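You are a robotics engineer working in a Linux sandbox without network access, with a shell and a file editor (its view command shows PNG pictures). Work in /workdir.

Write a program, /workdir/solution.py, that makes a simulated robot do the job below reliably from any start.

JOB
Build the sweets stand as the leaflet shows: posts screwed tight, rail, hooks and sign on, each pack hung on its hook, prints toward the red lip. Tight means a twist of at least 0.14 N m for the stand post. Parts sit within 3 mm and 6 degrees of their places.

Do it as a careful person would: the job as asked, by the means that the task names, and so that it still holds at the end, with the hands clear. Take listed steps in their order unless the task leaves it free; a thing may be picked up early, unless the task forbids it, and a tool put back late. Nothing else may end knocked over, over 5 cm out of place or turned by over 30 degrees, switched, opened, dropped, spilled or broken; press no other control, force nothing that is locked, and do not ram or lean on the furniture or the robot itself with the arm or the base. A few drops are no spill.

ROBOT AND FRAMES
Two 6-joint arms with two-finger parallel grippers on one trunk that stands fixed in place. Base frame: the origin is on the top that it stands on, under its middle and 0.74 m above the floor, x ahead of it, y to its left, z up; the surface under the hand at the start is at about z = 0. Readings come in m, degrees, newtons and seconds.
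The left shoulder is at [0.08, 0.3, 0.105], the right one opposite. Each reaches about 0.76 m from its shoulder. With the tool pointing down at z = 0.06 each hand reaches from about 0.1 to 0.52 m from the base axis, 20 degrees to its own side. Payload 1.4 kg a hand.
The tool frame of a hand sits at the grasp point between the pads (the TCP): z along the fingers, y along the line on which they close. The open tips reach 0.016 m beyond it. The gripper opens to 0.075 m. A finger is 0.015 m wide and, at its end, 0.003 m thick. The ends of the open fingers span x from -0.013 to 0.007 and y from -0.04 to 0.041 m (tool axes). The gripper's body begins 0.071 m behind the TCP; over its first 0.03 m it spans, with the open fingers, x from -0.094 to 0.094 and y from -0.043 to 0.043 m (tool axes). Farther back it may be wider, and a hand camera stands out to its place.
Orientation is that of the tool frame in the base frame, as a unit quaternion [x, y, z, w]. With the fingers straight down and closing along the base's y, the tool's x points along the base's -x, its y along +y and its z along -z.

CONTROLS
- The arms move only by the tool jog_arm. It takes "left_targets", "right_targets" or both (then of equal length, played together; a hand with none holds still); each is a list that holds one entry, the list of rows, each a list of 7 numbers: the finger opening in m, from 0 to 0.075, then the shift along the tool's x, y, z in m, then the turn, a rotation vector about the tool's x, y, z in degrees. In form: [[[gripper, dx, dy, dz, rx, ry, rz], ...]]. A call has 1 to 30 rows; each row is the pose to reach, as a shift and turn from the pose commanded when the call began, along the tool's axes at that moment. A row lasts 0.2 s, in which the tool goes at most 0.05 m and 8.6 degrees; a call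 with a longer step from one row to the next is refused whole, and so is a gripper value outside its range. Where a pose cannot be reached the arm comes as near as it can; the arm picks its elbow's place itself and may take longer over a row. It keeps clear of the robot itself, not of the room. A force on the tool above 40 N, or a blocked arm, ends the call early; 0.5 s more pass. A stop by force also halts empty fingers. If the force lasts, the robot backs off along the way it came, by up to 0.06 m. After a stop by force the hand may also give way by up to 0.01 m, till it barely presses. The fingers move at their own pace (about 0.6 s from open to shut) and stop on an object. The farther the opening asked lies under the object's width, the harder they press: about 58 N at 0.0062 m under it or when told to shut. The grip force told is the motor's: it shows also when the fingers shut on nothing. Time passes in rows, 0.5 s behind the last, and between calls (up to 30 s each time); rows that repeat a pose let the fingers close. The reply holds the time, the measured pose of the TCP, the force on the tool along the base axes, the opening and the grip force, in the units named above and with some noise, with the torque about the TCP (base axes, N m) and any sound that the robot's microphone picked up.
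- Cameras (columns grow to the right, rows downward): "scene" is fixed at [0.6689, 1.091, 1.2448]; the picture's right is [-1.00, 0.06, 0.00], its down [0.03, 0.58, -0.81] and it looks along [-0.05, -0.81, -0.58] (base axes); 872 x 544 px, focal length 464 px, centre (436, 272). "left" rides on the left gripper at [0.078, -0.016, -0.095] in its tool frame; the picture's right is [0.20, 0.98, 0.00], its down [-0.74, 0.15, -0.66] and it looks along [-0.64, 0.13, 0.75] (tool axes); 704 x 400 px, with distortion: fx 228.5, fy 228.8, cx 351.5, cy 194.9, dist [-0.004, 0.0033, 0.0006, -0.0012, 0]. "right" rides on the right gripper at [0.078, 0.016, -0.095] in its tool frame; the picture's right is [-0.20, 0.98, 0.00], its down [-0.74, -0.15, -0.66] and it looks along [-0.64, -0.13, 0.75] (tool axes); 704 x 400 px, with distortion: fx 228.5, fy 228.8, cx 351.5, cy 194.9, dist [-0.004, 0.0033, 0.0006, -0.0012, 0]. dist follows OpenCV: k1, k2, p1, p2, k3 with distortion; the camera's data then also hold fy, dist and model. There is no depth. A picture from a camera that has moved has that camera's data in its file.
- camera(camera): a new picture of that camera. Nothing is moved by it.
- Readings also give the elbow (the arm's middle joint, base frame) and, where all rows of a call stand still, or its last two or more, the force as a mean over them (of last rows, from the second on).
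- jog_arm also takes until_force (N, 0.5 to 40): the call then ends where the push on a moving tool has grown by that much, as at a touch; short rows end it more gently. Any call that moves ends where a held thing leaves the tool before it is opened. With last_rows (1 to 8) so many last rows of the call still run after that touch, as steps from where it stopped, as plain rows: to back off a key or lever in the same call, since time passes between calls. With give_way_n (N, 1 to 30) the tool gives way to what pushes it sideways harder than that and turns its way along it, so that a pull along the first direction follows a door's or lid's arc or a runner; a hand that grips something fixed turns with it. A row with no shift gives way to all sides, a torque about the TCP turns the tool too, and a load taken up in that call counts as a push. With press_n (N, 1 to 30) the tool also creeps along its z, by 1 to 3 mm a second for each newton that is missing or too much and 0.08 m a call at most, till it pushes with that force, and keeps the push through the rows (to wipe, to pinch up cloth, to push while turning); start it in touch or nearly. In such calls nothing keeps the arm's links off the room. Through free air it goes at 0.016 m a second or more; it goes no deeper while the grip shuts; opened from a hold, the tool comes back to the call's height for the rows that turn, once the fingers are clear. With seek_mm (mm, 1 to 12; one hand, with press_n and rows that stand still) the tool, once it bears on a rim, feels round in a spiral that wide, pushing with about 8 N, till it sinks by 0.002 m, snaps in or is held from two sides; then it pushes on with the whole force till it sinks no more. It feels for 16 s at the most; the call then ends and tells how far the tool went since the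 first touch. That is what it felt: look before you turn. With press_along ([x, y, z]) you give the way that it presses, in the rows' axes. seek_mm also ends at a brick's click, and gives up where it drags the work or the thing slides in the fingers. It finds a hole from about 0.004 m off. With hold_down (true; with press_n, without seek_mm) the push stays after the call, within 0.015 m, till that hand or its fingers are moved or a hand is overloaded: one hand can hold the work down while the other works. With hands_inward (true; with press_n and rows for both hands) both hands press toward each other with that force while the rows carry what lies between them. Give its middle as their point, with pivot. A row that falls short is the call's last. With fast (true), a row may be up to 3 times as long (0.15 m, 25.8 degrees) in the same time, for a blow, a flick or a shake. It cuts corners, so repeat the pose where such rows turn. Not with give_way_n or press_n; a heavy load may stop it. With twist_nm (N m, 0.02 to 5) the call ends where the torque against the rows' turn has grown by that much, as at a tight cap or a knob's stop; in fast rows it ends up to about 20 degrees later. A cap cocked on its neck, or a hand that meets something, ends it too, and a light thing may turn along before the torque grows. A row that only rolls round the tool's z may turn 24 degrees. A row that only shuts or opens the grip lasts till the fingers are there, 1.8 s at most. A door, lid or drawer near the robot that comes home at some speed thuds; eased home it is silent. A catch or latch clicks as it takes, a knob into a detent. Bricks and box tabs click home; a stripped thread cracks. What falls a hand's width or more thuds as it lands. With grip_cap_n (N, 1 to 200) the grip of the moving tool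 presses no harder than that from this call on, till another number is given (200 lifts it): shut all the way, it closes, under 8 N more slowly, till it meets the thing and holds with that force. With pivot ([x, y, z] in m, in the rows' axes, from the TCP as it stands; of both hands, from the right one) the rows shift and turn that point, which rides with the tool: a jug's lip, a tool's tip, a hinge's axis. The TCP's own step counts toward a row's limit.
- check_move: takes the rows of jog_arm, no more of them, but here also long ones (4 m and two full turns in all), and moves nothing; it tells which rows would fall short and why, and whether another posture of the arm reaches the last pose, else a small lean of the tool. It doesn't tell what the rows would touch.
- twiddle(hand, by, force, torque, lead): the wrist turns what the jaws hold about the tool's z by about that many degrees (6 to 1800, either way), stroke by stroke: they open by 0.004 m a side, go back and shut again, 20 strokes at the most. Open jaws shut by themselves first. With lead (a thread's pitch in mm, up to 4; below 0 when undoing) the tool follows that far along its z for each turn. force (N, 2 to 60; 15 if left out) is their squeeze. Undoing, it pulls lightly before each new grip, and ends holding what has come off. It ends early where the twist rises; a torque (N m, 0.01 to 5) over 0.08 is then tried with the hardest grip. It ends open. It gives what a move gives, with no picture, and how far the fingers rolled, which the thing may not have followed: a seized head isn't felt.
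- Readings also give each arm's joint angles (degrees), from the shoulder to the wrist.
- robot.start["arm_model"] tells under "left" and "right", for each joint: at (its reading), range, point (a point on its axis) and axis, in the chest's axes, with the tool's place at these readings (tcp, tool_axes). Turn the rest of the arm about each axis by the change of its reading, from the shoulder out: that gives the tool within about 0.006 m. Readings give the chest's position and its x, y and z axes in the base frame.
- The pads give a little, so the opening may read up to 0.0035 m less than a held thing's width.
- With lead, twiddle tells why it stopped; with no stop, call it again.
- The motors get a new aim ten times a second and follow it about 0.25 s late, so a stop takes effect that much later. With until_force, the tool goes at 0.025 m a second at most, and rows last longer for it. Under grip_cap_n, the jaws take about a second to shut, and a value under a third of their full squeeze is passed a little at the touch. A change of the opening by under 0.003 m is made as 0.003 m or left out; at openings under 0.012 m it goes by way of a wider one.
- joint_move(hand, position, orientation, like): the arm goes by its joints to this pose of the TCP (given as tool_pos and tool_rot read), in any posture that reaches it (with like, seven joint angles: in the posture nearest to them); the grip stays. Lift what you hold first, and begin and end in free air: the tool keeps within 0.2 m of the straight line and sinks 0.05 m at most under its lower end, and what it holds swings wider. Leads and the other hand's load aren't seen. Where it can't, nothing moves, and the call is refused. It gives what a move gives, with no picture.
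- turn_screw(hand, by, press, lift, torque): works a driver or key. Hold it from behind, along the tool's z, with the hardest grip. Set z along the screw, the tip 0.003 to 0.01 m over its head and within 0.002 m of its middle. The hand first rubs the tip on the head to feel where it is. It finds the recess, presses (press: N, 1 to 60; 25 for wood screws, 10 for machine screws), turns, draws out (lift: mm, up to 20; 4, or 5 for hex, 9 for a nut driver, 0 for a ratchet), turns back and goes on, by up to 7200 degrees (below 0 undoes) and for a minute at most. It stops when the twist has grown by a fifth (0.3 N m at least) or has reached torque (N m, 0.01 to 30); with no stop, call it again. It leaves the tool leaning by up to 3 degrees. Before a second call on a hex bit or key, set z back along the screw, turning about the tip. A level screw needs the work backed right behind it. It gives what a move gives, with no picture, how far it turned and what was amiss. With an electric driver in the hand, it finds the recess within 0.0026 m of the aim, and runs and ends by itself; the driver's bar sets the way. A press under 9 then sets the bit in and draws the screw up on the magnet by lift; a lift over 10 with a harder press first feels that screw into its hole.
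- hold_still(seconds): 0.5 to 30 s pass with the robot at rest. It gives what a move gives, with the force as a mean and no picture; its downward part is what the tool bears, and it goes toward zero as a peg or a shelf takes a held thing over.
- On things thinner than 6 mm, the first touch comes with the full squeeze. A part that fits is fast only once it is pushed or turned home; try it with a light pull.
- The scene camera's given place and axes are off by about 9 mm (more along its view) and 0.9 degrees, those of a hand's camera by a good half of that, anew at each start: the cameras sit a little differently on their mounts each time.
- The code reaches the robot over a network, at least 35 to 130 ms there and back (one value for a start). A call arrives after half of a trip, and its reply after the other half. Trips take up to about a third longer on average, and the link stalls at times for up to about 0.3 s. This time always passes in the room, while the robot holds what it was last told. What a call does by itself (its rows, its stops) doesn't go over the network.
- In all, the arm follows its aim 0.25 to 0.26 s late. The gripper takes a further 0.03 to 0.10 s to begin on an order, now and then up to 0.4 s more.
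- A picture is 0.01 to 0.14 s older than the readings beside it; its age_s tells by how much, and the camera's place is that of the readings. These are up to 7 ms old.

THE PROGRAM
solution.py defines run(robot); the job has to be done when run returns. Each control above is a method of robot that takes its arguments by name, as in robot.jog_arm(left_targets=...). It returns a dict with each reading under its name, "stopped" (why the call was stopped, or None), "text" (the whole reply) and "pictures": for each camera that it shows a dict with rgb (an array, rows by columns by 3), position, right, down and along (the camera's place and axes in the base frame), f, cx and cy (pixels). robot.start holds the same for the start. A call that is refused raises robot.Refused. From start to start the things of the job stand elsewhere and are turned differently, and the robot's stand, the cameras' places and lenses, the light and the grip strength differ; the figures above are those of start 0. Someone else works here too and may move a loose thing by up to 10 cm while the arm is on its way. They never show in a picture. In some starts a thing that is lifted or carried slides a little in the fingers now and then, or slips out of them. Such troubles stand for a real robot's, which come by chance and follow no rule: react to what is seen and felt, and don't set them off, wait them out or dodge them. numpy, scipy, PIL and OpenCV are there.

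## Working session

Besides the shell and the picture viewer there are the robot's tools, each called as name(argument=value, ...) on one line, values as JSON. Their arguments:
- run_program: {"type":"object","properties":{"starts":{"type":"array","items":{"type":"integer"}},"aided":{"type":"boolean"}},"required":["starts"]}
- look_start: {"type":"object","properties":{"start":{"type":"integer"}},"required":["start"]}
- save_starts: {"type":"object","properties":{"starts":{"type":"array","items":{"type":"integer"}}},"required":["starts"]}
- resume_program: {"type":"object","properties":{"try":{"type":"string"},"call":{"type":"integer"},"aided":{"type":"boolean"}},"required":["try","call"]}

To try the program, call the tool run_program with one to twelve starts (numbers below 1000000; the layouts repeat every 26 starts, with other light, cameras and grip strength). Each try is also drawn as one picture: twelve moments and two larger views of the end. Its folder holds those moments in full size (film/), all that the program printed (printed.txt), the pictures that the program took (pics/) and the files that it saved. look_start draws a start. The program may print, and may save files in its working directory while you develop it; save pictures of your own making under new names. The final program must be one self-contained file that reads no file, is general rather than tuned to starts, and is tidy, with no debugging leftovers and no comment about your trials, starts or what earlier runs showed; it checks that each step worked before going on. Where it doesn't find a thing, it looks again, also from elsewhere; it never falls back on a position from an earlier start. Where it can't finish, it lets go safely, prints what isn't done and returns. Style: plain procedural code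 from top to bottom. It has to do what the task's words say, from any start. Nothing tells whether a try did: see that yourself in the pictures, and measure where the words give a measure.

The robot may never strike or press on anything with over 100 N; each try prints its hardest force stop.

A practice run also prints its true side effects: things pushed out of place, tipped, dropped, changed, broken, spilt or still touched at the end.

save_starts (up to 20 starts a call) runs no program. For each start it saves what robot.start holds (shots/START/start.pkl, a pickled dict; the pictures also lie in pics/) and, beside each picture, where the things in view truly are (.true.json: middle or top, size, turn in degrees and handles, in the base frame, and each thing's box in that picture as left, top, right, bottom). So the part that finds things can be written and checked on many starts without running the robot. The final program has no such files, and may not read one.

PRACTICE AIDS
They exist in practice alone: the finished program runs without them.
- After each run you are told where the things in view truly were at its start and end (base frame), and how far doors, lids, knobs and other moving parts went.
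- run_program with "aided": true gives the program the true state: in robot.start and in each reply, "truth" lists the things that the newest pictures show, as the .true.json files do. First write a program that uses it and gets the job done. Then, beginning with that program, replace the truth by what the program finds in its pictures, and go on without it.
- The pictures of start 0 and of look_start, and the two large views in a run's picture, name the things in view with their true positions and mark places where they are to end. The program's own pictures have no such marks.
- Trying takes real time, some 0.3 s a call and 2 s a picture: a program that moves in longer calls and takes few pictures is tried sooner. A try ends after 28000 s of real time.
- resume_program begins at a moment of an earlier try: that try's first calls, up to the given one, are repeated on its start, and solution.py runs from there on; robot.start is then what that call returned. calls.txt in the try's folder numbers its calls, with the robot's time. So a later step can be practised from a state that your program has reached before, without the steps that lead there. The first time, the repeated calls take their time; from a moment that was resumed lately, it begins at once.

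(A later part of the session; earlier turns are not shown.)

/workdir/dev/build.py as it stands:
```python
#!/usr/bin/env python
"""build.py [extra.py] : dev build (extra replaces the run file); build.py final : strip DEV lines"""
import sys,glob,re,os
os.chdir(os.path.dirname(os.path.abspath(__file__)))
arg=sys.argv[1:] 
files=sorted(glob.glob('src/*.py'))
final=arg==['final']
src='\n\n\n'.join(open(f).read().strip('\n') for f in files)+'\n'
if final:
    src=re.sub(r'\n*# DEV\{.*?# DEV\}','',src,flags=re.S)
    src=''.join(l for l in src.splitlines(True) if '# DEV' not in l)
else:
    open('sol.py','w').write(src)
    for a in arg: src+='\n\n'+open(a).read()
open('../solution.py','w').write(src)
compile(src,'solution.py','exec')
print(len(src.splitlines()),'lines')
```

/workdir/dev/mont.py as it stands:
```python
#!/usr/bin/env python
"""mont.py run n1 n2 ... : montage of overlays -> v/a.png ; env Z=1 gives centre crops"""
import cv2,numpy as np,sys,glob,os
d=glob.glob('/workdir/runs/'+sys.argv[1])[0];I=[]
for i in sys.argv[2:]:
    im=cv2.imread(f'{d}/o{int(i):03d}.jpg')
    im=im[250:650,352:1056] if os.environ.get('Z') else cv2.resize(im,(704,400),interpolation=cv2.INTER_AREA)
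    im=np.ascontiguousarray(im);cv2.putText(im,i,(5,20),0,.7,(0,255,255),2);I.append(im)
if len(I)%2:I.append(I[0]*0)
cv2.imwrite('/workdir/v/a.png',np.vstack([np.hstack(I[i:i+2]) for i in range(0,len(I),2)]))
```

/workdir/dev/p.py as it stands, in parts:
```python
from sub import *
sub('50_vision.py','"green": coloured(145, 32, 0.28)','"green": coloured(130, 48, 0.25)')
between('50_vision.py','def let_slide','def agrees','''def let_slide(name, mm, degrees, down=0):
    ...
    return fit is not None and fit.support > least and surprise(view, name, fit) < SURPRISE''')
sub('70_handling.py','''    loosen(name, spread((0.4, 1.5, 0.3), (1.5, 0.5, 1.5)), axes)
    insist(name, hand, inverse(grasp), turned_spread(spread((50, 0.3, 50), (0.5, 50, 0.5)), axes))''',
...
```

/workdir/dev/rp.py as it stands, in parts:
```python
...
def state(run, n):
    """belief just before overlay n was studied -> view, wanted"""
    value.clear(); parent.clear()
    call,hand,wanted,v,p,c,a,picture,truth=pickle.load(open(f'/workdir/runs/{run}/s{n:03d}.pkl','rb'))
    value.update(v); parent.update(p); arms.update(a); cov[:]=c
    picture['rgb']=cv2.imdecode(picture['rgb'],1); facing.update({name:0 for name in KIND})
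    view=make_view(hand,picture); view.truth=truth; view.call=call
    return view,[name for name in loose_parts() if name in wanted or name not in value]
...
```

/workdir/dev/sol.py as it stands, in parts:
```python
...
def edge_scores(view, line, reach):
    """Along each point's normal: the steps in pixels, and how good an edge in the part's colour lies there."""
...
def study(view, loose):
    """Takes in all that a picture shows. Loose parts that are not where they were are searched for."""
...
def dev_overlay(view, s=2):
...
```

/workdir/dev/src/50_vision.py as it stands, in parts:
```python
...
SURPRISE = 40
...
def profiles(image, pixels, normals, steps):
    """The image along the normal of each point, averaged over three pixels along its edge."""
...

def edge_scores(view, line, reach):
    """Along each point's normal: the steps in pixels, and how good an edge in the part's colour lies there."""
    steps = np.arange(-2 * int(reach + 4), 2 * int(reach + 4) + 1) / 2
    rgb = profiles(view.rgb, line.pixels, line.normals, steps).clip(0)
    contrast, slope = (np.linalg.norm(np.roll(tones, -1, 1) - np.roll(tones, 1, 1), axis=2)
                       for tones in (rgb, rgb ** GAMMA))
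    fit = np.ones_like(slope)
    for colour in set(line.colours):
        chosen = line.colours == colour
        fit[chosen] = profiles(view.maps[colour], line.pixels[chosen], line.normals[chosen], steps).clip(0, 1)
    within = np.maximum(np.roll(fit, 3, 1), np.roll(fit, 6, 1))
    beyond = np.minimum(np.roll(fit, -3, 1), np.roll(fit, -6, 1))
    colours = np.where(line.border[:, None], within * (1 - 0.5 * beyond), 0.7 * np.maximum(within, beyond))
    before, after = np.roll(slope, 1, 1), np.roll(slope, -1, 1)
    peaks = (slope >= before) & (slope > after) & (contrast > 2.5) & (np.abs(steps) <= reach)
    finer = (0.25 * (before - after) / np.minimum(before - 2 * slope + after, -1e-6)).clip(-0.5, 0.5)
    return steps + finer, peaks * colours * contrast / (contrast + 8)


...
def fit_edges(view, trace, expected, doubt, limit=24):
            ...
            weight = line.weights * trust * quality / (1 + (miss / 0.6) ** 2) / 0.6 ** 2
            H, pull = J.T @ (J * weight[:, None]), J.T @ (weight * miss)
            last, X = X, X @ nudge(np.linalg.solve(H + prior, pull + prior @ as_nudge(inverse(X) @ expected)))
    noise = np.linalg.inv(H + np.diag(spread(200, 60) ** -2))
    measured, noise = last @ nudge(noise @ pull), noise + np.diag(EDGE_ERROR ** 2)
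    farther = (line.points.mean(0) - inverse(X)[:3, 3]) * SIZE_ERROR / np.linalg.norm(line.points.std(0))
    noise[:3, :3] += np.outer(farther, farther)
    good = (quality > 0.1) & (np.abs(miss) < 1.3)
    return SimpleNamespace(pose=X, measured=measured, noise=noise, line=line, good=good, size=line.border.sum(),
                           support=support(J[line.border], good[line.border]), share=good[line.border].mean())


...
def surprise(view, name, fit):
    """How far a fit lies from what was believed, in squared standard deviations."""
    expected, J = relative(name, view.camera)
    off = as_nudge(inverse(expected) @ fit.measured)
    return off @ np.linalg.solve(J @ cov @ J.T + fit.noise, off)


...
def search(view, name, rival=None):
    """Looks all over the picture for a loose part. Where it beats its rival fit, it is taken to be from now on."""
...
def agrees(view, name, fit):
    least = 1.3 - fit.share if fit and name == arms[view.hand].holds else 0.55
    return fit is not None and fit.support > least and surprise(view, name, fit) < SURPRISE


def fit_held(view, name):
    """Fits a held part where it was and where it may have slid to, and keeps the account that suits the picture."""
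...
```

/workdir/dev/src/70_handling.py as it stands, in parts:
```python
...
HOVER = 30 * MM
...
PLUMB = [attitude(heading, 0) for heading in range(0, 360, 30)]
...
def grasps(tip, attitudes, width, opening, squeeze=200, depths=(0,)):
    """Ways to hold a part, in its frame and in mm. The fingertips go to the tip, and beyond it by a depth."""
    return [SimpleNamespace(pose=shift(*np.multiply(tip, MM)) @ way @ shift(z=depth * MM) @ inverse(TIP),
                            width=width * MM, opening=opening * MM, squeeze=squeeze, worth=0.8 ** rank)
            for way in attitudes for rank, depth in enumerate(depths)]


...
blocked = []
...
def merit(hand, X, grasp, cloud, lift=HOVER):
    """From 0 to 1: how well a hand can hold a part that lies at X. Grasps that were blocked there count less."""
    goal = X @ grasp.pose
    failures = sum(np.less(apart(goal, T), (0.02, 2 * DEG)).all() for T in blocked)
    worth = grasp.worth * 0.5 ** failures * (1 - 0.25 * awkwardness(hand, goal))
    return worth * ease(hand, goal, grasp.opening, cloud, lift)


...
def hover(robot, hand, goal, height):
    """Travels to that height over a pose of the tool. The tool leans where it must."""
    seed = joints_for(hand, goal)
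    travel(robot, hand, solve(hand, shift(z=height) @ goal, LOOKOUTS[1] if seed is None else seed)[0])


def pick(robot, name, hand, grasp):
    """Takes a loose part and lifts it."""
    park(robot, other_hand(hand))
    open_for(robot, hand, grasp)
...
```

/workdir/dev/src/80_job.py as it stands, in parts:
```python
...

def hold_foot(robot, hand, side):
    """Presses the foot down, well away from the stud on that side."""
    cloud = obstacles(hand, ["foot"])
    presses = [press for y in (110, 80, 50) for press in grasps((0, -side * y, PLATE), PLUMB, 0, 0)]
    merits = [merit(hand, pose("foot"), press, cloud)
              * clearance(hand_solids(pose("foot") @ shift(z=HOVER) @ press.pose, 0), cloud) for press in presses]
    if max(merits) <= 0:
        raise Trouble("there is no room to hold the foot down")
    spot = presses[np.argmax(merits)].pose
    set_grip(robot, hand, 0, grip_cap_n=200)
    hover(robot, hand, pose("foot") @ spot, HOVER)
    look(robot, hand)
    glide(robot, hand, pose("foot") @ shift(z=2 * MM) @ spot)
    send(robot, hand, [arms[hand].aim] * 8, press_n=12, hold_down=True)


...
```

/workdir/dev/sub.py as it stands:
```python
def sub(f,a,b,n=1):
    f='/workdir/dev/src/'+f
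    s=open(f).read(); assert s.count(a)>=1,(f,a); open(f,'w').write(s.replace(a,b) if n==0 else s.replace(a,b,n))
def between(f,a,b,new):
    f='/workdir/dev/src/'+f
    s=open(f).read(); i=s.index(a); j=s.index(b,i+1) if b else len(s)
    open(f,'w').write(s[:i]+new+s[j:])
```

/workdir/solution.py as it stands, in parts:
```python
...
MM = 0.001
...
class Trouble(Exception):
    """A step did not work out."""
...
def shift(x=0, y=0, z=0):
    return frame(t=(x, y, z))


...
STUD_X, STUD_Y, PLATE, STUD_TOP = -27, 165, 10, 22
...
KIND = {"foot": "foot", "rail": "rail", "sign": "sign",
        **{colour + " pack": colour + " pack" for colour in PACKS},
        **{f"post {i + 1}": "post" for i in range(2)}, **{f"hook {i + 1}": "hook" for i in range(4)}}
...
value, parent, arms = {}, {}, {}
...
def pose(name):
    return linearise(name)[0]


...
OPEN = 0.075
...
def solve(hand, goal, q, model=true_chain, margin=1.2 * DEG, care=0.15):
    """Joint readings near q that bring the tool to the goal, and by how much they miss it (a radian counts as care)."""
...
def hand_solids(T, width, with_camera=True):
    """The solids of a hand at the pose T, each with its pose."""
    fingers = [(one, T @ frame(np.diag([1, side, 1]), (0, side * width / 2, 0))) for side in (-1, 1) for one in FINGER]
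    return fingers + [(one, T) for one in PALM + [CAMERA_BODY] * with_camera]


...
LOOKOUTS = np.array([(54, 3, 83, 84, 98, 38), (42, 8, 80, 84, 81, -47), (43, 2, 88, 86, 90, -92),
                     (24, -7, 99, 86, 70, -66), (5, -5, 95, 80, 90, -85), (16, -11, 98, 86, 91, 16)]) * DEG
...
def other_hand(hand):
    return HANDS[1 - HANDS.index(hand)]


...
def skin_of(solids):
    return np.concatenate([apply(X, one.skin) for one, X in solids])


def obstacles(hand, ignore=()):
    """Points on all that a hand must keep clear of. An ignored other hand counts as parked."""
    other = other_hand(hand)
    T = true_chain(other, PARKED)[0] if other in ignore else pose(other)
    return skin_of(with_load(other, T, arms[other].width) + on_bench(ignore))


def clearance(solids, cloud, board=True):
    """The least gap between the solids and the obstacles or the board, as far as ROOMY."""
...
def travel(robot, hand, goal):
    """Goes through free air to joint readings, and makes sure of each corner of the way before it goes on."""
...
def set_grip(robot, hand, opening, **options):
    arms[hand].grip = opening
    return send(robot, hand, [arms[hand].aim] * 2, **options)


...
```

```bash
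cd /workdir/dev; grep -B2 "other arm" ../runs/056_start69/log.txt | cut -c1-200 | head -12; cat > e_.py <<'E'
from sub import *
between('80_job.py','def hold_foot(','    set_grip(robot, hand, 0, grip_cap_n=200)\n    hover','''def hold_foot(robot, hand, side):
    """Presses the foot down, well away from the stud on that side and from the hand that works there."""
    cloud = obstacles(hand, ["foot"])
    busy = KDTree(skin_of(hand_solids(pose(other_hand(hand)), OPEN)))

    def worth(press):
        above = hand_solids(pose("foot") @ shift(z=HOVER) @ press.pose, 0)
        gap = busy.query(skin_of(above)[::5])[0].min()
        return merit(hand, pose("foot"), press, cloud) * clearance(above, cloud) * min(gap, 0.1)

    best = max((press for y in (110, 80, 65, 50) for press in grasps((0, -side * y, PLATE), PLUMB, 0, 0)), key=worth)
    if worth(best) <= 0:
        raise Trouble("there is no room to hold the foot down")
    spot = best.pose
''')
sub('70_handling.py','''    travel(robot, hand, solve(hand, shift(z=height) @ goal, LOOKOUTS[1] if seed is None else seed)[0])
''','''    try:
        travel(robot, hand, solve(hand, shift(z=height) @ goal, LOOKOUTS[1] if seed is None else seed)[0])
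    except Trouble:
        blocked.append(goal)
        raise
''')
E
python e_.py; ./build.py >/dev/null; cp final_v2.py ../solution.py; cat > t9.py <<'E'
from rp import *
import re,sys,time
for f in sorted(glob.glob('/workdir/runs/056_start6[0-9]/log.txt'))[::3]:
    run=f.split('/')[3]; L=open(f).read().splitlines(); out=[]
    for i,l in enumerate(L):
        if 'hold_down' in l:
            n=next(int(m.group(1)) for k in L[i::-1] if (m:=re.match(r'\[\d+\] o(\d+) ',k)))
            v,_=state(run,n); hand=v.hand; side=1 if hand=='right' else -1
            t=time.time();cloud = obstacles(hand, ["foot"]);busy = KDTree(skin_of(hand_solids(pose(other_hand(hand)), OPEN)));R=[]
            for y in (110,80,65,50):
                for k,press in enumerate(grasps((0,-side*y,PLATE),PLUMB,0,0)):
                    above = hand_solids(pose("foot") @ shift(z=HOVER) @ press.pose, 0)
                    gap = busy.query(skin_of(above)[::5])[0].min(); m=merit(hand, pose("foot"), press, cloud); c=clearance(above, cloud)
                    R.append((m*c*min(gap,.1),'y%d h%d c%.0f/%.0f g%.0f'%(y,k*30,c/MM,clearance(hand_solids(pose("foot")@press.pose,0),cloud,False)/MM,gap/MM)))
            print(run,hand,'%.1fs'%(time.time()-t),[r[1] for r in sorted(R)[::-1][:4]])
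E
python t9.py
```

```text
[133] ease 4 [[-0.1, 0.3, 3.4]] [ 3.   1.2 -0.5]
[135] jog_arm {'grip_cap_n': 200} []
[136] jog_arm {} ['left hand out of reach, approached as far as the arm can: row 12 (row 12: the arm would meet the other arm; short by 0.005 m and 0.0 degrees)']
[138] jog_arm {} ['left hand out of reach, approached as far as the arm can: row 1 (row 1: the arm would meet the other arm; short by 0.006 m and 1.0 degrees)']
[140] jog_arm {} ['left hand out of reach, approached as far as the arm can: row 1 (row 1: the arm would meet the other arm; short by 0.014 m and 0.0 degrees)']
[142] jog_arm {} ['left hand out of reach, approached as far as the arm can: row 1 (row 1: the arm would meet the other arm; short by 0.015 m and 1.0 degrees)']
056_start60 right 1.4s ['y110 h30 c30/30 g103', 'y110 h0 c30/30 g112', 'y80 h0 c30/30 g84', 'y80 h30 c30/30 g78']
056_start60 left 1.3s ['y65 h0 c30/30 g70', 'y65 h180 c30/30 g64', 'y80 h0 c21/20 g84', 'y50 h0 c30/30 g56']
056_start63 right 1.5s ['y110 h30 c30/30 g103', 'y110 h0 c30/30 g111', 'y80 h0 c30/30 g83', 'y80 h30 c30/30 g77']
056_start63 left 1.4s ['y65 h0 c30/30 g71', 'y65 h180 c30/30 g64', 'y80 h0 c21/20 g84', 'y50 h0 c30/30 g57']
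056_start66 right 1.5s ['y110 h30 c30/30 g105', 'y110 h0 c30/30 g113', 'y80 h0 c30/30 g85', 'y80 h30 c30/30 g79']
056_start66 left 1.3s ['y65 h0 c30/30 g71', 'y65 h180 c30/30 g66', 'y80 h0 c21/20 g85', 'y50 h0 c30/30 g56']
056_start69 right 1.4s ['y110 h30 c30/30 g105', 'y110 h0 c30/30 g113', 'y80 h0 c30/30 g85', 'y80 h30 c30/30 g79']
056_start69 left 1.3s ['y65 h0 c30/30 g72', 'y65 h180 c30/30 g65', 'y80 h0 c21/20 g85', 'y50 h0 c30/30 g57']
```

```bash
cd /workdir/dev; awk '/CHECKPOINT step8/,/CHECKPOINT step9/' ../runs/056_start63/log.txt | grep -v "label\|inhand\|off \|ease" | cut -c1-150 | head -40; echo; awk '/CHECKPOINT step8/,/CHECKPOINT step9/' ../runs/056_start68/log.txt | grep -v "label" | cut -c1-150 | head -42
```

```text
[391] CHECKPOINT step8
[391] FETCH sign right (-11.7 -4.3 49.5 -116.4 116.4 20.5) pitch 20
[398] o88 r fot:0.66/8 po1:0.87/6 ho4:0.77/5 | sin:0.54/1 ho2:0.54/6
[399] o89 r fot:0.78/3 po1:0.82/2 ho2:0.59/3 ho4:0.77/1 | sin:0.53/1
[401] TROUBLE the sign is not where the hand reached for it [('hook rail', [0.197, -0.036, 0.122], 90.0, 0), ('header si', [0.399, -0.035, 0.037], 91.
[401] CHECKPOINT trouble401
[407] o90 r fot:0.81/3 ral:0.79/1 pur:0.93/2 yel:0.90/3 red:0.96/0 po2:0.97/2 gre:0.82/1 |
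[410] o91 r fot:0.93/9 ral:0.82/3 pur:0.88/1 yel:0.92/2 gre:0.96/1 red:0.97/0 po1:0.72/4 po2:0.90/1 ho1:0.96/0 ho2:1.00/0 ho3:1.00/1 ho4:1.00/1 |
[413] o92 r fot:0.96/4 ral:0.78/1 pur:1.00/0 yel:0.88/4 gre:1.00/1 red:1.00/1 po1:0.86/0 po2:0.97/1 ho2:0.93/0 ho3:1.00/0 ho4:0.90/2 |
[417] o93 r fot:0.95/2 ral:1.00/0 yel:0.89/0 gre:0.96/1 red:0.94/0 pur:0.75/1 |
[419] o94 r fot:0.96/0 ral:0.98/1 yel:0.93/0 gre:1.00/0 red:0.86/1 po2:0.96/1 ho1:0.91/1 ho2:0.98/1 ho3:1.00/1 ho4:1.00/1 pur:0.79/1 | po1:0.21/0
[421] o95 r fot:0.96/1 ral:0.86/0 pur:0.95/1 red:0.93/0 po2:0.91/0 ho1:0.76/0 ho3:0.92/1 *sin:0.94/0 yel:0.79/0 gre:0.83/0 |
[423] o96 r fot:0.60/4 ral:1.00/1 pur:0.91/1 yel:0.94/1 po2:0.98/1 ho1:0.78/2 sin:0.84/0 gre:0.71/0 red:0.85/0 |
[426] o97 r fot:0.94/4 ral:0.93/0 sin:0.87/3 po2:0.72/0 ho1:0.81/0 ho2:1.00/0 ho3:0.93/0 |
[426] FETCH sign right (-11.7 -4.3 49.5 -116.4 116.4 20.5) pitch 20
[430] o98 r fot:0.74/10 po1:0.95/2 ho2:0.59/3 ho4:0.75/1 | sin:0.55/0
[431] o99 r fot:0.79/2 po1:0.91/1 ho2:0.65/0 ho4:0.74/1 | sin:0.53/0
[433] TROUBLE the sign is not where the hand reached for it [('hook rail', [0.197, -0.036, 0.122], 90.0, 0), ('header si', [0.399, -0.035, 0.037], 91.
[433] CHECKPOINT trouble433
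[439] o100 r fot:0.80/2 ral:0.65/0 pur:1.00/1 yel:0.89/2 red:1.00/0 po2:1.00/1 gre:0.84/1 |
[443] o101 r fot:0.93/8 ral:0.84/2 yel:0.94/1 gre:0.93/1 red:0.97/0 po1:0.89/1 po2:0.92/0 ho1:1.00/0 ho2:0.93/0 ho3:1.00/0 ho4:1.00/0 pur:0.85/0 |
[445] o102 r fot:0.92/4 ral:0.80/1 pur:0.90/0 gre:1.00/2 red:1.00/1 po1:0.87/1 po2:0.93/1 ho2:1.00/0 ho3:1.00/0 ho4:0.89/1 yel:0.81/1 |
[448] o103 r fot:0.93/5 ral:1.00/0 gre:0.93/1 red:0.92/0 pur:0.78/0 yel:0.84/0 |
[451] o104 r fot:0.94/0 ral:0.99/1 yel:0.97/0 gre:0.98/0 red:0.85/1 po2:1.00/1 ho1:0.94/0 ho2:0.97/1 ho3:1.00/1 ho4:0.97/0 pur:0.80/1 |
[453] o105 r fot:0.99/2 ral:0.93/0 gre:0.87/1 red:0.90/1 po2:1.00/0 ho1:0.82/0 ho3:0.71/1 *sin:0.94/0 pur:0.79/0 yel:0.82/0 |
[455] o106 r fot:0.63/4 ral:0.96/1 pur:0.88/1 yel:0.93/1 red:0.93/0 po2:0.89/1 ho1:0.81/1 sin:0.81/0 gre:0.76/0 |
[457] o107 r fot:0.79/8 ral:0.95/1 po2:0.87/0 ho1:0.85/1 ho2:1.00/1 ho3:0.94/0 sin:0.83/2 |
[457] FETCH sign right (-11.7 -4.3 49.5 -116.4 116.4 20.5) pitch 20
[461] o108 r fot:0.82/5 po1:0.80/2 ho4:0.69/1 sin:0.65/1 | ho2:0.46/3
[463] o109 r fot:0.82/3 po1:0.95/0 ho4:0.70/0 sin:0.68/0 | ho2:0.48/1
[465] o110 r fot:0.84/4 po1:0.96/1 ho2:0.74/0 ho4:0.79/1 sin:0.71/0 |
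[470] jog_arm {'grip_cap_n': 200} []
[470] width 0.0023
[472] o111 r fot:0.61/7 sin:0.97/2 po1:0.97/3 ho2:0.60/1 ho4:0.82/0 |
[478] o112 r fot:1.00/5 sin:0.90/1 ho2:0.65/0 ho3:0.79/1 | ral:0.48/3 po1:0.38/0 ho4:0.33/0
[481] o113 r fot:0.61/4 sin:0.98/2 po1:0.55/1 ho2:1.00/0 ho3:0.80/0 ho4:1.00/0 | ral:0.52/2
[481] CHECKPOINT oversign
[485] o114 r fot:0.87/3 ral:0.75/1 sin:0.97/1 po1:0.64/1 ho2:1.00/0 ho3:0.65/0 |
[485] DOWN [[-0.6, -1.9, 10.1], [-0.5, -1.9, 9.9]]
[489] o115 r fot:0.60/3 ral:0.96/0 sin:0.97/0 ho2:0.75/0 ho3:0.72/1 | po1:0.40/0

[362] CHECKPOINT step8
[362] FETCH sign right (-11.7 -3.2 49.7 -118.7 118.7 16.7) pitch 16
[369] o83 r fot:0.73/9 po2:0.92/3 ho2:0.93/0 ho3:0.86/8 sin:0.69/0 |
[372] o84 r fot:0.70/3 po2:0.99/1 ho2:0.73/0 ho3:0.74/2 sin:0.81/1 |
[374] o85 r fot:0.55/2 sin:0.86/1 po2:0.90/2 ho3:0.79/2 |
[376] grasp off (-0.6 -0.1 0.3 0.1 -0.0 -0.1)
[377] jog_arm {'grip_cap_n': 200} []
[377] width 0.0025
[379] o86 r fot:0.66/4 sin:0.93/1 po2:0.91/1 ho2:0.80/0 ho3:0.79/2 |
[379] inhand sign (10.1 -11.8 46.1 119.0 -118.4 -16.2) [('header si', [0.399, -0.035, 0.063], 91.0, 1)]
[383] o87 r fot:0.63/1 ral:0.90/0 sin:0.87/2 | po2:0.36/0 ho2:0.33/0 ho3:0.54/1 ho4:0.35/0
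[383] inhand sign (9.9 -11.8 46.3 119.2 -118.6 -15.9) [('header si', [0.197, -0.036, 0.196], 90.0, 0)]
[384] off [[-1.2, -0.2, 0.8], [-0.1, -0.2, -0.1]] (-0.7 -0.2 0.3 0.2 0.1 0.2)
[385] off [[-0.2, -0.0, -1.7], [-0.1, -0.0, -0.4]] (-0.2 -0.0 -1.0 -0.2 0.0 0.0)
[386] o88 r fot:0.91/3 ral:0.98/0 sin:0.91/1 ho2:0.72/0 ho3:1.00/0 ho4:0.94/0 | po2:0.36/0
[386] inhand sign (9.8 -11.8 46.5 119.3 -118.6 -15.8) [('header si', [0.197, -0.035, 0.181], 90.0, 1)]
[386] off [[0.7, -0.0, -1.5], [0.2, -0.0, -0.8]] (0.4 -0.0 -1.1 -0.1 -0.0 -0.1)
[386] CHECKPOINT oversign
[387] ease 16 [[1.1, 1.8, 20.0], [0.4, 1.9, 17.0]] [1.3 2.  1.4]
[388] ease 12 [[1.0, 2.9, 20.5], [1.3, 2.9, 13.1]] [1.3 1.  2.4]
[389] o89 r fot:0.96/0 ral:1.00/0 sin:0.85/1 ho2:0.72/0 ho3:1.00/0 ho4:1.00/0 | po2:0.50/0
[389] inhand sign (9.8 -11.9 46.6 119.3 -118.6 -15.7) [('hook rail', [0.197, -0.035, 0.122], 90.0, 0), ('header si', [0.197, -0.033, 0.176], 90.0, 1)]
[389] DOWN [[0.5, 2.9, 20.2], [0.5, 3.0, 12.8]]
[390] off [[-1.0, 0.7, -2.5], [-0.6, 0.7, -1.8]] (-0.8 0.7 -2.1 -0.1 0.2 0.1)
[391] off [[1.2, 0.2, 1.4], [0.9, 0.2, 0.2]] (1.0 0.2 0.8 0.2 -0.1 -0.0)
[392] off [[-1.5, -0.5, -2.6], [-1.0, -0.5, -1.0]] (-1.3 -0.5 -1.8 -0.3 0.2 0.1)
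[393] off [[0.3, -0.2, 0.2], [0.6, -0.2, 0.8]] (0.4 -0.2 0.5 -0.1 -0.1 0.0)
[394] o90 r fot:0.89/1 ral:0.95/0 sin:0.89/1 ho2:0.70/0 ho3:1.00/0 ho4:0.94/0 | po2:0.45/0
[394] inhand sign (9.8 -11.9 46.8 119.3 -118.5 -15.6) [('header si', [0.196, -0.033, 0.183], 90.0, 1)]
[394] off [[0.0, -0.0, -0.0], [0.4, -0.0, 0.5]] (0.2 -0.0 0.3 -0.1 -0.1 0.1)
[394] CHECKPOINT oversign
[395] ease 16 [[-0.6, 0.2, 17.1], [-0.2, 0.2, 17.2]] [0.8 1.5 0.9]
[396] ease 12 [[1.3, -0.8, 14.5], [-0.1, -0.8, 14.6]] [0.2 2.1 2.3]
[397] ease 7 [[0.0, -0.6, 14.5], [0.2, -0.6, 10.7]] [1.  1.3 2.4]
[398] o91 r fot:0.88/0 ral:0.95/0 sin:0.84/1 po2:0.55/0 ho2:0.80/0 ho4:0.94/0 |
[398] inhand sign (9.8 -11.9 47.0 119.3 -118.5 -15.6) [('hook rail', [0.197, -0.035, 0.122], 90.0, 0), ('header si', [0.196, -0.033, 0.172], 90.0, 1)]
[398] DOWN [[-0.6, 2.0, 14.5], [-0.4, 2.1, 10.5]]
[399] off [[1.4, 0.8, -0.9], [1.0, 0.8, -0.4]] (1.2 0.8 -0.6 -0.1 -0.1 -0.1)
[400] off [[-1.1, 0.1, -0.3], [-0.6, 0.1, 0.2]] (-0.8 0.1 -0.1 -0.1 -0.1 0.1)
[401] off [[0.7, -0.2, -0.4], [0.3, -0.2, 0.1]] (0.5 -0.2 -0.1 -0.1 -0.1 -0.1)
[402] o92 r fot:0.90/1 ral:0.76/1 sin:0.91/0 ho2:1.00/0 ho3:1.00/0 ho4:0.85/0 | po2:0.46/1
[402] inhand sign (9.8 -12.0 47.0 119.3 -118.5 -15.6) [('header si', [0.196, -0.038, 0.183], 90.0, 1)]
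```

```bash
cd /workdir/dev; awk '/CHECKPOINT step8/,/CHECKPOINT step9/' ../runs/056_start68/log.txt | grep -v "label\|off \|oversign" | cut -c1-150 | sed -n '28,60p'; python - <<'E'
import cv2,numpy as np
a=[cv2.resize(cv2.imread(f'/workdir/runs/{r}/o{n:03d}.jpg'),(768,436),interpolation=cv2.INTER_AREA) for r,n in (('056_start63',88),('056_start63',108),('056_start68',93),('056_start68',94))]
cv2.imwrite('/workdir/v/a.png',np.vstack([np.hstack(a[:2]),np.hstack(a[2:])]))
E
```

```text
[402] inhand sign (9.8 -12.0 47.0 119.3 -118.5 -15.6) [('header si', [0.196, -0.038, 0.183], 90.0, 1)]
[403] ease 16 [[-0.2, -0.1, 17.3], [-0.3, -0.1, 17.9]] [1.2 2.5 0.9]
[404] ease 12 [[0.9, 1.3, 15.3], [1.0, 1.3, 13.5]] [2.  3.6 1.6]
[405] ease 7 [[0.6, 2.8, 12.6], [1.0, 2.9, 7.4]] [ 0.4  0.3 -0.9]
[406] ease 2 [[1.2, 2.4, 4.9], [1.2, 2.4, 1.7]] [0.1 1.  0.4]
[407] ease -1 [[0.8, 2.6, 2.8], [0.9, 2.6, -0.9]] [0.4 2.5 0.3]
[408] o93 r fot:1.00/1 ral:0.66/0 po2:0.62/0 ho2:0.70/0 ho4:0.82/0 | sin:0.47/1
[408] inhand sign (9.8 -12.0 47.0 119.3 -118.5 -15.6) [('hook rail', [0.197, -0.035, 0.122], 90.0, 0), ('header si', [0.197, -0.035, 0.161], 90.0, 1),
[409] o94 r fot:1.00/1 ral:0.67/0 ho2:0.66/0 ho4:0.87/0 | sin:0.53/0 po2:0.54/0
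[409] inhand sign (9.8 -12.0 47.0 119.3 -118.5 -15.6) [('hook rail', [0.197, -0.035, 0.122], 90.0, 0), ('header si', [0.197, -0.035, 0.161], 90.0, 1),
[411] TROUBLE the sign is not in the hand as it should be [('hook rail', [0.197, -0.035, 0.122], 90.0, 0), ('header si', [0.197, -0.035, 0.161], 90.0,
[411] CHECKPOINT trouble411
[415] o95 r fot:0.62/0 ral:0.92/0 sin:0.91/1 | po2:0.38/0 ho2:0.40/0 ho3:0.54/0 ho4:0.42/0
[415] inhand sign (10.4 -12.2 48.5 119.2 -118.3 -15.3) [('header si', [0.197, -0.037, 0.19], 90.0, 1)]
[418] o96 r fot:0.61/2 ral:0.95/0 sin:0.85/0 | po2:0.39/0 ho2:0.36/0 ho3:0.46/0 ho4:0.36/0
[418] inhand sign (10.7 -12.2 48.8 119.1 -118.1 -15.5) [('header si', [0.197, -0.036, 0.198], 89.0, 1)]
[422] o97 r fot:1.00/5 ral:0.97/0 sin:0.90/0 po2:0.58/0 ho2:0.70/0 ho3:1.00/0 ho4:0.94/0 |
[422] inhand sign (11.0 -12.3 49.1 119.1 -118.0 -15.6) [('header si', [0.196, -0.035, 0.184], 90.0, 1)]
[423] ease 16 [[1.0, -1.1, 14.9], [-0.5, -1.1, 16.7]] [0.9 2.9 0.5]
[424] ease 12 [[-0.0, -0.0, 11.0], [0.1, -0.0, 12.7]] [2.4 1.8 1.3]
[425] ease 7 [[1.9, -0.5, 8.1], [1.0, -0.5, 7.9]] [-0.7 -0.5 -2.4]
[426] ease 2 [[-0.0, 0.0, 1.9], [0.6, 0.0, 2.8]] [2.1 2.7 1.2]
[427] ease -1 [[1.6, -0.1, -0.4], [0.7, -0.1, -0.6]] [1.5 2.2 0.6]
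[428] o98 r fot:0.91/2 ral:0.61/1 po2:0.59/1 ho2:0.79/0 ho4:0.85/0 | sin:0.56/0
[428] inhand sign (11.0 -12.3 49.1 119.0 -118.0 -15.6) [('hook rail', [0.197, -0.035, 0.122], 90.0, 0), ('header si', [0.196, -0.035, 0.161], 90.0, 1)
[429] o99 r fot:1.00/1 ral:0.58/0 ho2:0.69/0 ho4:0.84/0 | sin:0.44/0 po2:0.51/1
[429] inhand sign (11.0 -12.3 49.1 119.0 -118.0 -15.6) [('hook rail', [0.197, -0.035, 0.122], 90.0, 0), ('header si', [0.196, -0.035, 0.161], 90.0, 1)
[431] TROUBLE the sign is not in the hand as it should be [('hook rail', [0.197, -0.035, 0.122], 90.0, 0), ('header si', [0.196, -0.035, 0.161], 90.0,
[431] CHECKPOINT trouble431
[435] o100 r fot:0.63/1 ral:0.92/0 sin:0.93/0 ho2:1.00/0 ho4:0.76/0 | po2:0.45/0 ho3:0.51/0
[439] o101 r sin:0.98/0 po2:0.99/4 ho2:0.85/0 ho3:0.78/0 | fot:0.51/4
[442] o102 r fot:0.59/4 sin:0.98/0 po2:0.96/2 ho3:0.86/1 |
[445] PUT (0.5 -0.8 0.5 -0.1 0.0 -0.0) [-1.2 -0.1  0.4]
```

View /workdir/v/a.png

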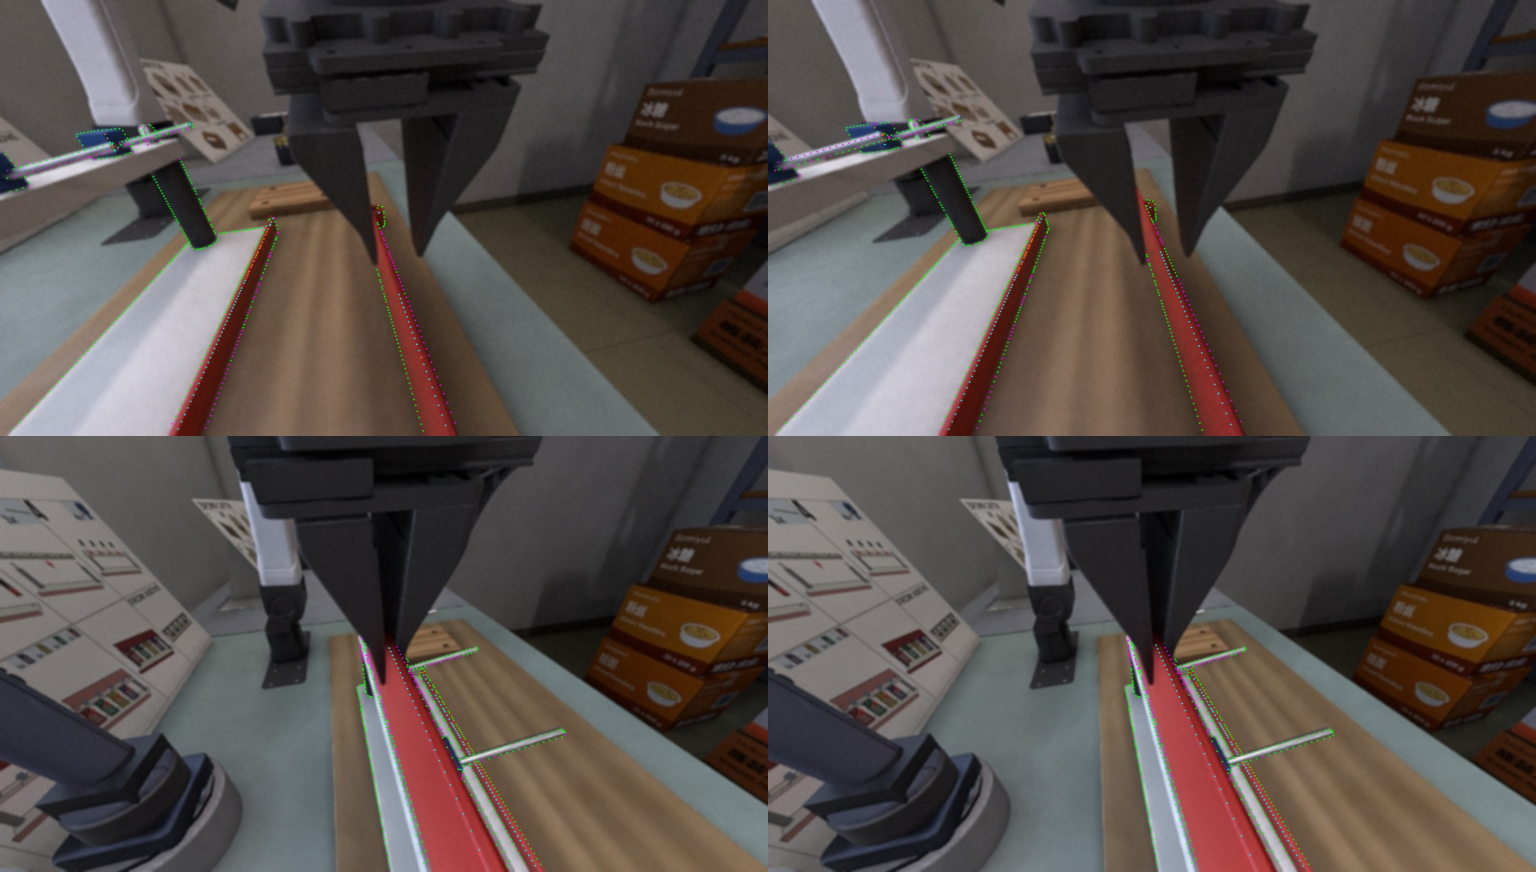

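```bash
cd /workdir/dev; cat > t10.py <<'E'
from rp import *
I=[]
for run,n in (('056_start63',88),('056_start68',93)):
    v,w=state(run,n); study(v,[]); f=v.fits.get('sign') or v.failed['sign']
    L=f.line; steps,sc=edge_scores(v,L,2.5); b=sc.argmax(1); i=np.arange(len(b))
    print(run,'support %.2f share %.2f size %d'%(f.support,f.share,f.size))
    key=(L.points[:,[0,2]]/MM).round(1)
    for k in np.unique(key[L.border],axis=0):
        m=(key==k).all(1)&L.border
        if m.sum()>4: print('  edge',k,m.sum(),'good',f.good[m].sum(),'step',steps[i,b][m][::4].round(1),'score',sc[i,b][m][::4].round(2))
    v.fits={'sign':f}; v.failed={}
    im=dev_overlay(v,5); I.append(im[900:2000,1500:2250])
cv2.imwrite('/workdir/v/a.png',cv2.resize(np.hstack(I),None,fx=.8,fy=.8,interpolation=cv2.INTER_AREA))
E
python t10.py
```

```text
056_start63 support 0.54 share 0.60 size 94
  edge [-13.3   0. ] 40 good 40 step [ 0.5  0.1 -0.  -0.4 -0.3 -0.5 -0.5 -0.2 -0.3 -0.2] score [0.6  0.57 0.59 0.57 0.55 0.54 0.58 0.55 0.59 0.57]
  edge [-10.1  58. ] 43 good 5 step [-6.3  2.1 -2.5 -2.4 -1.6 -1.  -2.7 -2.2 -2.1 -6.2 -0.9] score [0.   0.22 0.7  0.68 0.67 0.62 0.42 0.62 0.54 0.   0.55]
056_start68 support 0.47 share 0.49 size 74
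  edge [-13.3   0. ] 48 good 22 step [ 0.1 -0.   0.1  0.2 -6.3 -6.3  2.6  2.6  2.4  2.  -2.3 -1.6] score [0.76 0.82 0.8  0.78 0.   0.   0.38 0.43 0.21 0.43 0.55 0.38]
  edge [-10.1  58. ] 26 good 14 step [-0.1 -0.1  0.   1.9  1.6  0.5 -2.1] score [0.89 0.86 0.78 0.9  0.89 0.63 0.59]
```

View /workdir/v/a.png

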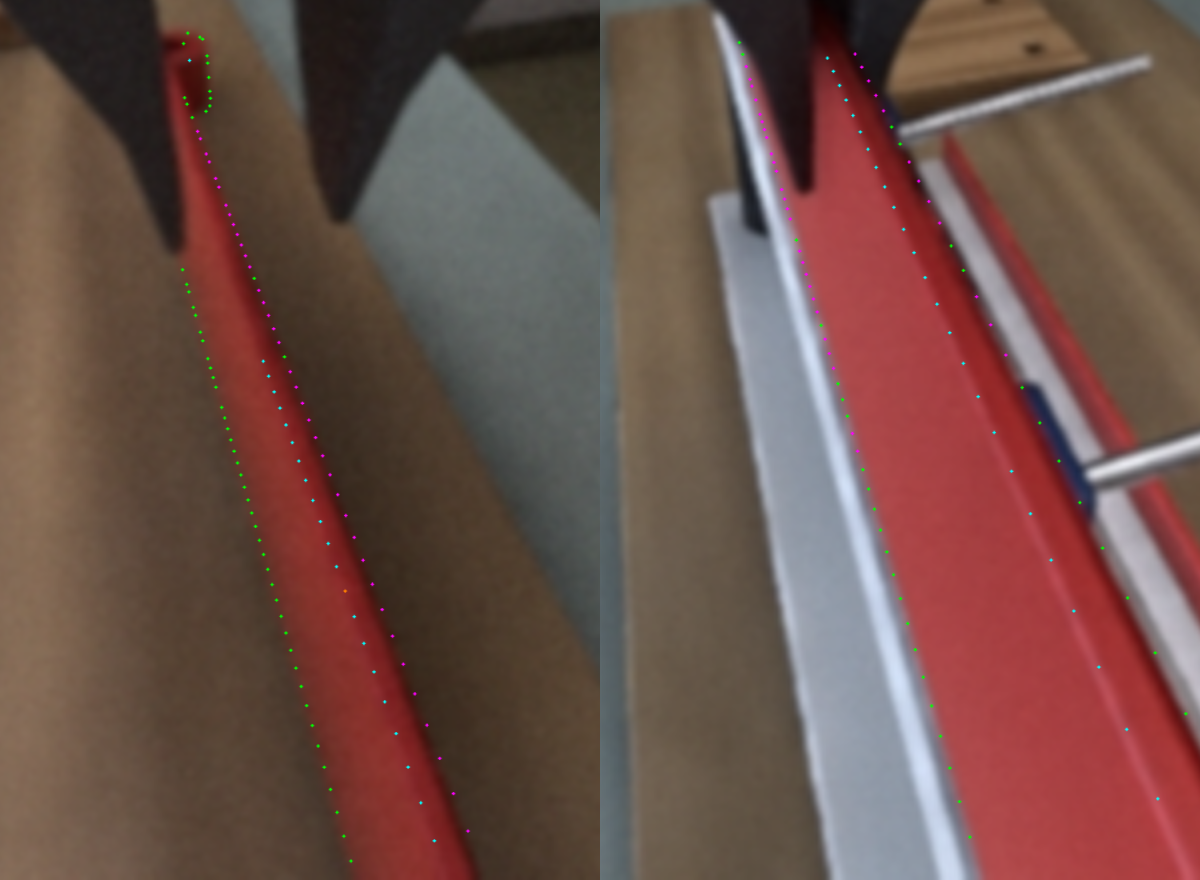

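```bash
cd /workdir/dev; cat > e_.py <<'E'
from sub import *
sub('50_vision.py','''def edge_scores(view, line, reach):''','''def colour_profiles(view, line, steps):
    """How well the picture fits each point's colour at these steps along its normal."""
    fit = np.ones((len(line.pixels), len(steps)), np.float32)
    for colour in set(line.colours):
        chosen = line.colours == colour
        fit[chosen] = profiles(view.maps[colour], line.pixels[chosen], line.normals[chosen], steps).clip(0, 1)
    return fit


def edge_scores(view, line, reach):''')
sub('50_vision.py','''    fit = np.ones_like(slope)
    for colour in set(line.colours):
        chosen = line.colours == colour
        fit[chosen] = profiles(view.maps[colour], line.pixels[chosen], line.normals[chosen], steps).clip(0, 1)
    within''','''    fit = colour_profiles(view, line, steps)
    within''')
sub('50_vision.py','''    return SimpleNamespace(pose=X, measured=measured, noise=noise, line=line, good=good, size=line.border.sum(),
                           support=support(J[line.border], good[line.border]), share=good[line.border].mean())''','''    within, beyond = colour_profiles(view, line, np.array([-3.5, 3])).T > 0.5
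    return SimpleNamespace(pose=X, measured=measured, noise=noise, line=line, good=good, size=line.border.sum(),
                           support=support(J[line.border], good[line.border]), share=good[line.border].mean(),
                           colour_support=support(J[line.border], (good | within & ~beyond)[line.border]))''')
E
python e_.py; sed -n '/^def agrees/,/^def fit_held/p' src/50_vision.py; ./build.py > /dev/null; cp final_v2.py ../solution.py; cat > t11.py <<'E'
from rp import *
import re,sys,collections
# the part that has to be seen: the held one, or the one fetched last
R=collections.defaultdict(list)
for f in sorted(glob.glob('/workdir/runs/0[45][069]_start*/log.txt')):
    run=f.split('/')[3]
    if run[:3] not in('049','050','056'): continue
    name=None
    for l in open(f):
        if m:=re.search(r'FETCH (.*?) (left|right)',l): name,hand=m.groups()
        if name and (m:=re.match(r'\[\d+\] o(\d+) '+hand[0],l)):
            s=name[:2]+name[-1] if name[-1]!='k' else name[:3]
            k=re.search(re.escape(s)+r':([\d.]+)/(\d+)',l)
            if k and float(k.group(1))<0.66: R[KIND[name]].append((run,int(m.group(1)),name,float(k.group(1))))
for kind,L in R.items():
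    out=[]
    for run,n,name,s in L[:22]:
        v,w=state(run,n); study(v,[]); f=v.fits.get(name) or v.failed.get(name)
        if f: out.append('%s/%d%s %.2f>%.2f'%(run[-2:],n,'H'*(arms[v.hand].holds==name)+'!'*(name not in v.fits),f.support,f.colour_support))
    print(kind,len(L),'; '.join(out))
E
python t11.py
```

```text
def agrees(view, name, fit):
    least = 1.3 - fit.share if fit and name == arms[view.hand].holds else 0.55
    return fit is not None and fit.support > least and surprise(view, name, fit) < SURPRISE


def fit_held(view, name):
post 11 32/16H 0.58>0.58; 32/17H 0.56>0.57; 37/21 0.65>0.87; 37/45 0.61>0.61; 62/34H 0.63>0.71; 62/37 0.63>0.63; 62/38 0.65>0.65; 64/37 0.65>0.65; 65/33H 0.65>0.83; 70/20! 0.55>0.78; 70/21 0.57>0.79
hook 18 34/67 0.65>0.90; 37/63 0.63>0.85; 40/54 0.64>0.94; 43/62 0.65>0.88; 60/53 0.65>0.85; 60/56H 0.64>0.88; 63/59 0.65>0.86; 63/60 0.65>0.83; 63/67 0.65>0.84; 63/83 0.55>0.76; 64/53 0.63>1.00; 64/64H 0.60>0.95; 64/68 0.65>0.92; 66/55 0.65>1.00; 69/61 0.64>0.87; 69/62 0.65>0.88; 69/63 0.58>0.85; 69/70 0.64>0.84
green pack 6 34/127! 0.54>0.54; 34/129! 0.00>0.00; 42/125! 0.45>0.45; 42/127! 0.12>0.12; 70/125! 0.45>0.46; 70/127! 0.00>0.00
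yellow pack 4 35/121 0.62>0.62; 38/104H 0.59>0.86; 42/113! 0.37>0.37; 42/115 0.64>0.82
sign 14 36/101H! 0.38>0.47; 36/102H! 0.44>0.44; 36/103H! 0.47>0.47; 36/104H! 0.46>0.46; 63/88! 0.54>1.00; 63/89! 0.53>1.00; 63/98! 0.55>1.00; 63/99! 0.53>1.00; 63/108 0.65>1.00; 67/89H! 0.38>0.93; 68/93H! 0.47>0.95; 68/94H! 0.53>0.98; 68/98H! 0.56>1.00; 68/99H! 0.44>1.00
purple pack 6 36/127 0.57>0.59; 46/105 0.63>0.65; 61/130! 0.48>0.50; 62/102 0.61>0.62; 67/101 0.63>0.65; 69/102 0.62>0.62
red pack 7 44/131 0.65>1.00; 60/132 0.63>0.72; 61/170 0.60>0.63; 64/135 0.64>0.81; 64/140 0.64>0.65; 64/141! 0.45>0.70; 67/132 0.65>0.67
```

```bash
cd /workdir/dev; python - <<'E'
from sub import *
between('50_vision.py','def agrees(','def fit_held(','''def agrees(view, name, fit):
    if fit is None or surprise(view, name, fit) > SURPRISE:
        return False
    return fit.support > (1.3 - fit.share if name == arms[view.hand].holds else 0.55) or fit.colour_support > 0.8


''')
E
./build.py >/dev/null; cp final_v2.py ../solution.py; grep -v label ../runs/049_start36/log.txt | grep -B8 -A22 " o101 " | grep -v "CHECKP" | cut -c1-165; ./mont.py 049_start36 100 101 103 105
```

```text
[424] FETCH sign right (-11.7 -4.3 49.5 -116.4 116.4 20.5) pitch 20
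[431] o98 r fot:0.72/7 po2:0.72/2 ho1:0.80/5 ho4:0.96/2 sin:0.85/1 |
[434] o99 r sin:0.86/3 po2:0.79/1 ho1:0.75/0 ho4:0.74/0 | fot:0.54/6
[436] o100 r fot:0.61/4 sin:0.92/3 po2:0.76/1 ho1:0.70/0 ho4:0.85/2 |
[439] grasp off (0.1 -0.8 0.3 0.1 -0.0 -0.4)
[440] jog_arm {'grip_cap_n': 200} []
[440] width 0.0024
[442] o101 r fot:0.63/3 po2:0.88/1 ho1:0.72/1 ho4:0.83/0 | sin:0.38/8
[442] inhand sign (12.5 -11.7 47.4 116.5 -116.4 -20.5) [('header si', [0.4, -0.036, 0.038], 90.0, 4)]
[443] o102 r fot:0.66/2 po2:0.78/0 ho1:0.77/0 ho4:0.76/0 | sin:0.44/2
[443] inhand sign (12.5 -11.7 47.4 116.5 -116.4 -20.5) [('header si', [0.4, -0.036, 0.038], 90.0, 4)]
[445] TROUBLE the sign is not in the hand as it should be [('hook rail', [0.198, -0.034, 0.122], 90.0, 0), ('header si', [0.4, -0.036, 0.038], 90.0, 4), ('display h'
[446] o103 r fot:0.68/2 po2:0.79/1 ho1:0.76/0 ho4:0.79/0 | sin:0.47/2
[446] inhand sign (12.5 -11.7 47.4 116.5 -116.4 -20.5) [('header si', [0.4, -0.036, 0.038], 90.0, 4)]
[447] o104 r fot:0.66/2 po2:0.74/1 ho1:0.75/0 ho4:0.79/0 | sin:0.46/1
[447] inhand sign (12.5 -11.7 47.5 116.5 -116.4 -20.5) [('header si', [0.4, -0.036, 0.038], 90.0, 4)]
[449] TROUBLE the sign is not in the hand as it should be [('hook rail', [0.198, -0.034, 0.122], 90.0, 0), ('header si', [0.4, -0.036, 0.038], 90.0, 4), ('display h'
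[453] SLID sign (np.float64(0.8984752087475141), np.float64(0.9186046511627907)) 0.8836507242812722 0.9069767441860465 (4.8 5.4 -23.2 4.7 -4.2 -0.7)
[453] o105 r sin:0.88/13 po2:0.70/4 ho1:0.77/0 ho4:0.77/2 | fot:0.49/5
[456] o106 r fot:0.59/3 sin:1.00/7 po2:0.74/1 ho1:0.76/0 ho4:0.89/1 |
[460] PUT (1.7 3.6 11.5 1.3 -1.0 -0.1) [-1.2 -0.1  7.5]
[463] o107 r fot:0.81/3 sin:0.92/1 po2:0.81/0 ho1:0.84/5 ho4:0.77/2 |
[463] FETCH sign right (-11.7 -4.3 49.5 -116.4 116.4 20.5) pitch 20
[469] o108 r fot:0.64/5 sin:0.90/3 po2:0.75/2 ho1:0.76/0 ho4:0.76/1 |
[473] o109 r fot:0.68/5 sin:0.99/1 po2:0.79/0 ho1:0.74/0 ho4:0.89/0 |
[475] o110 r sin:0.91/1 po2:0.64/1 ho1:0.66/0 ho4:0.82/1 | fot:0.51/3
[476] grasp off (0.4 0.3 -0.1 0.1 -0.1 0.0)
[477] jog_arm {'grip_cap_n': 200} []
```

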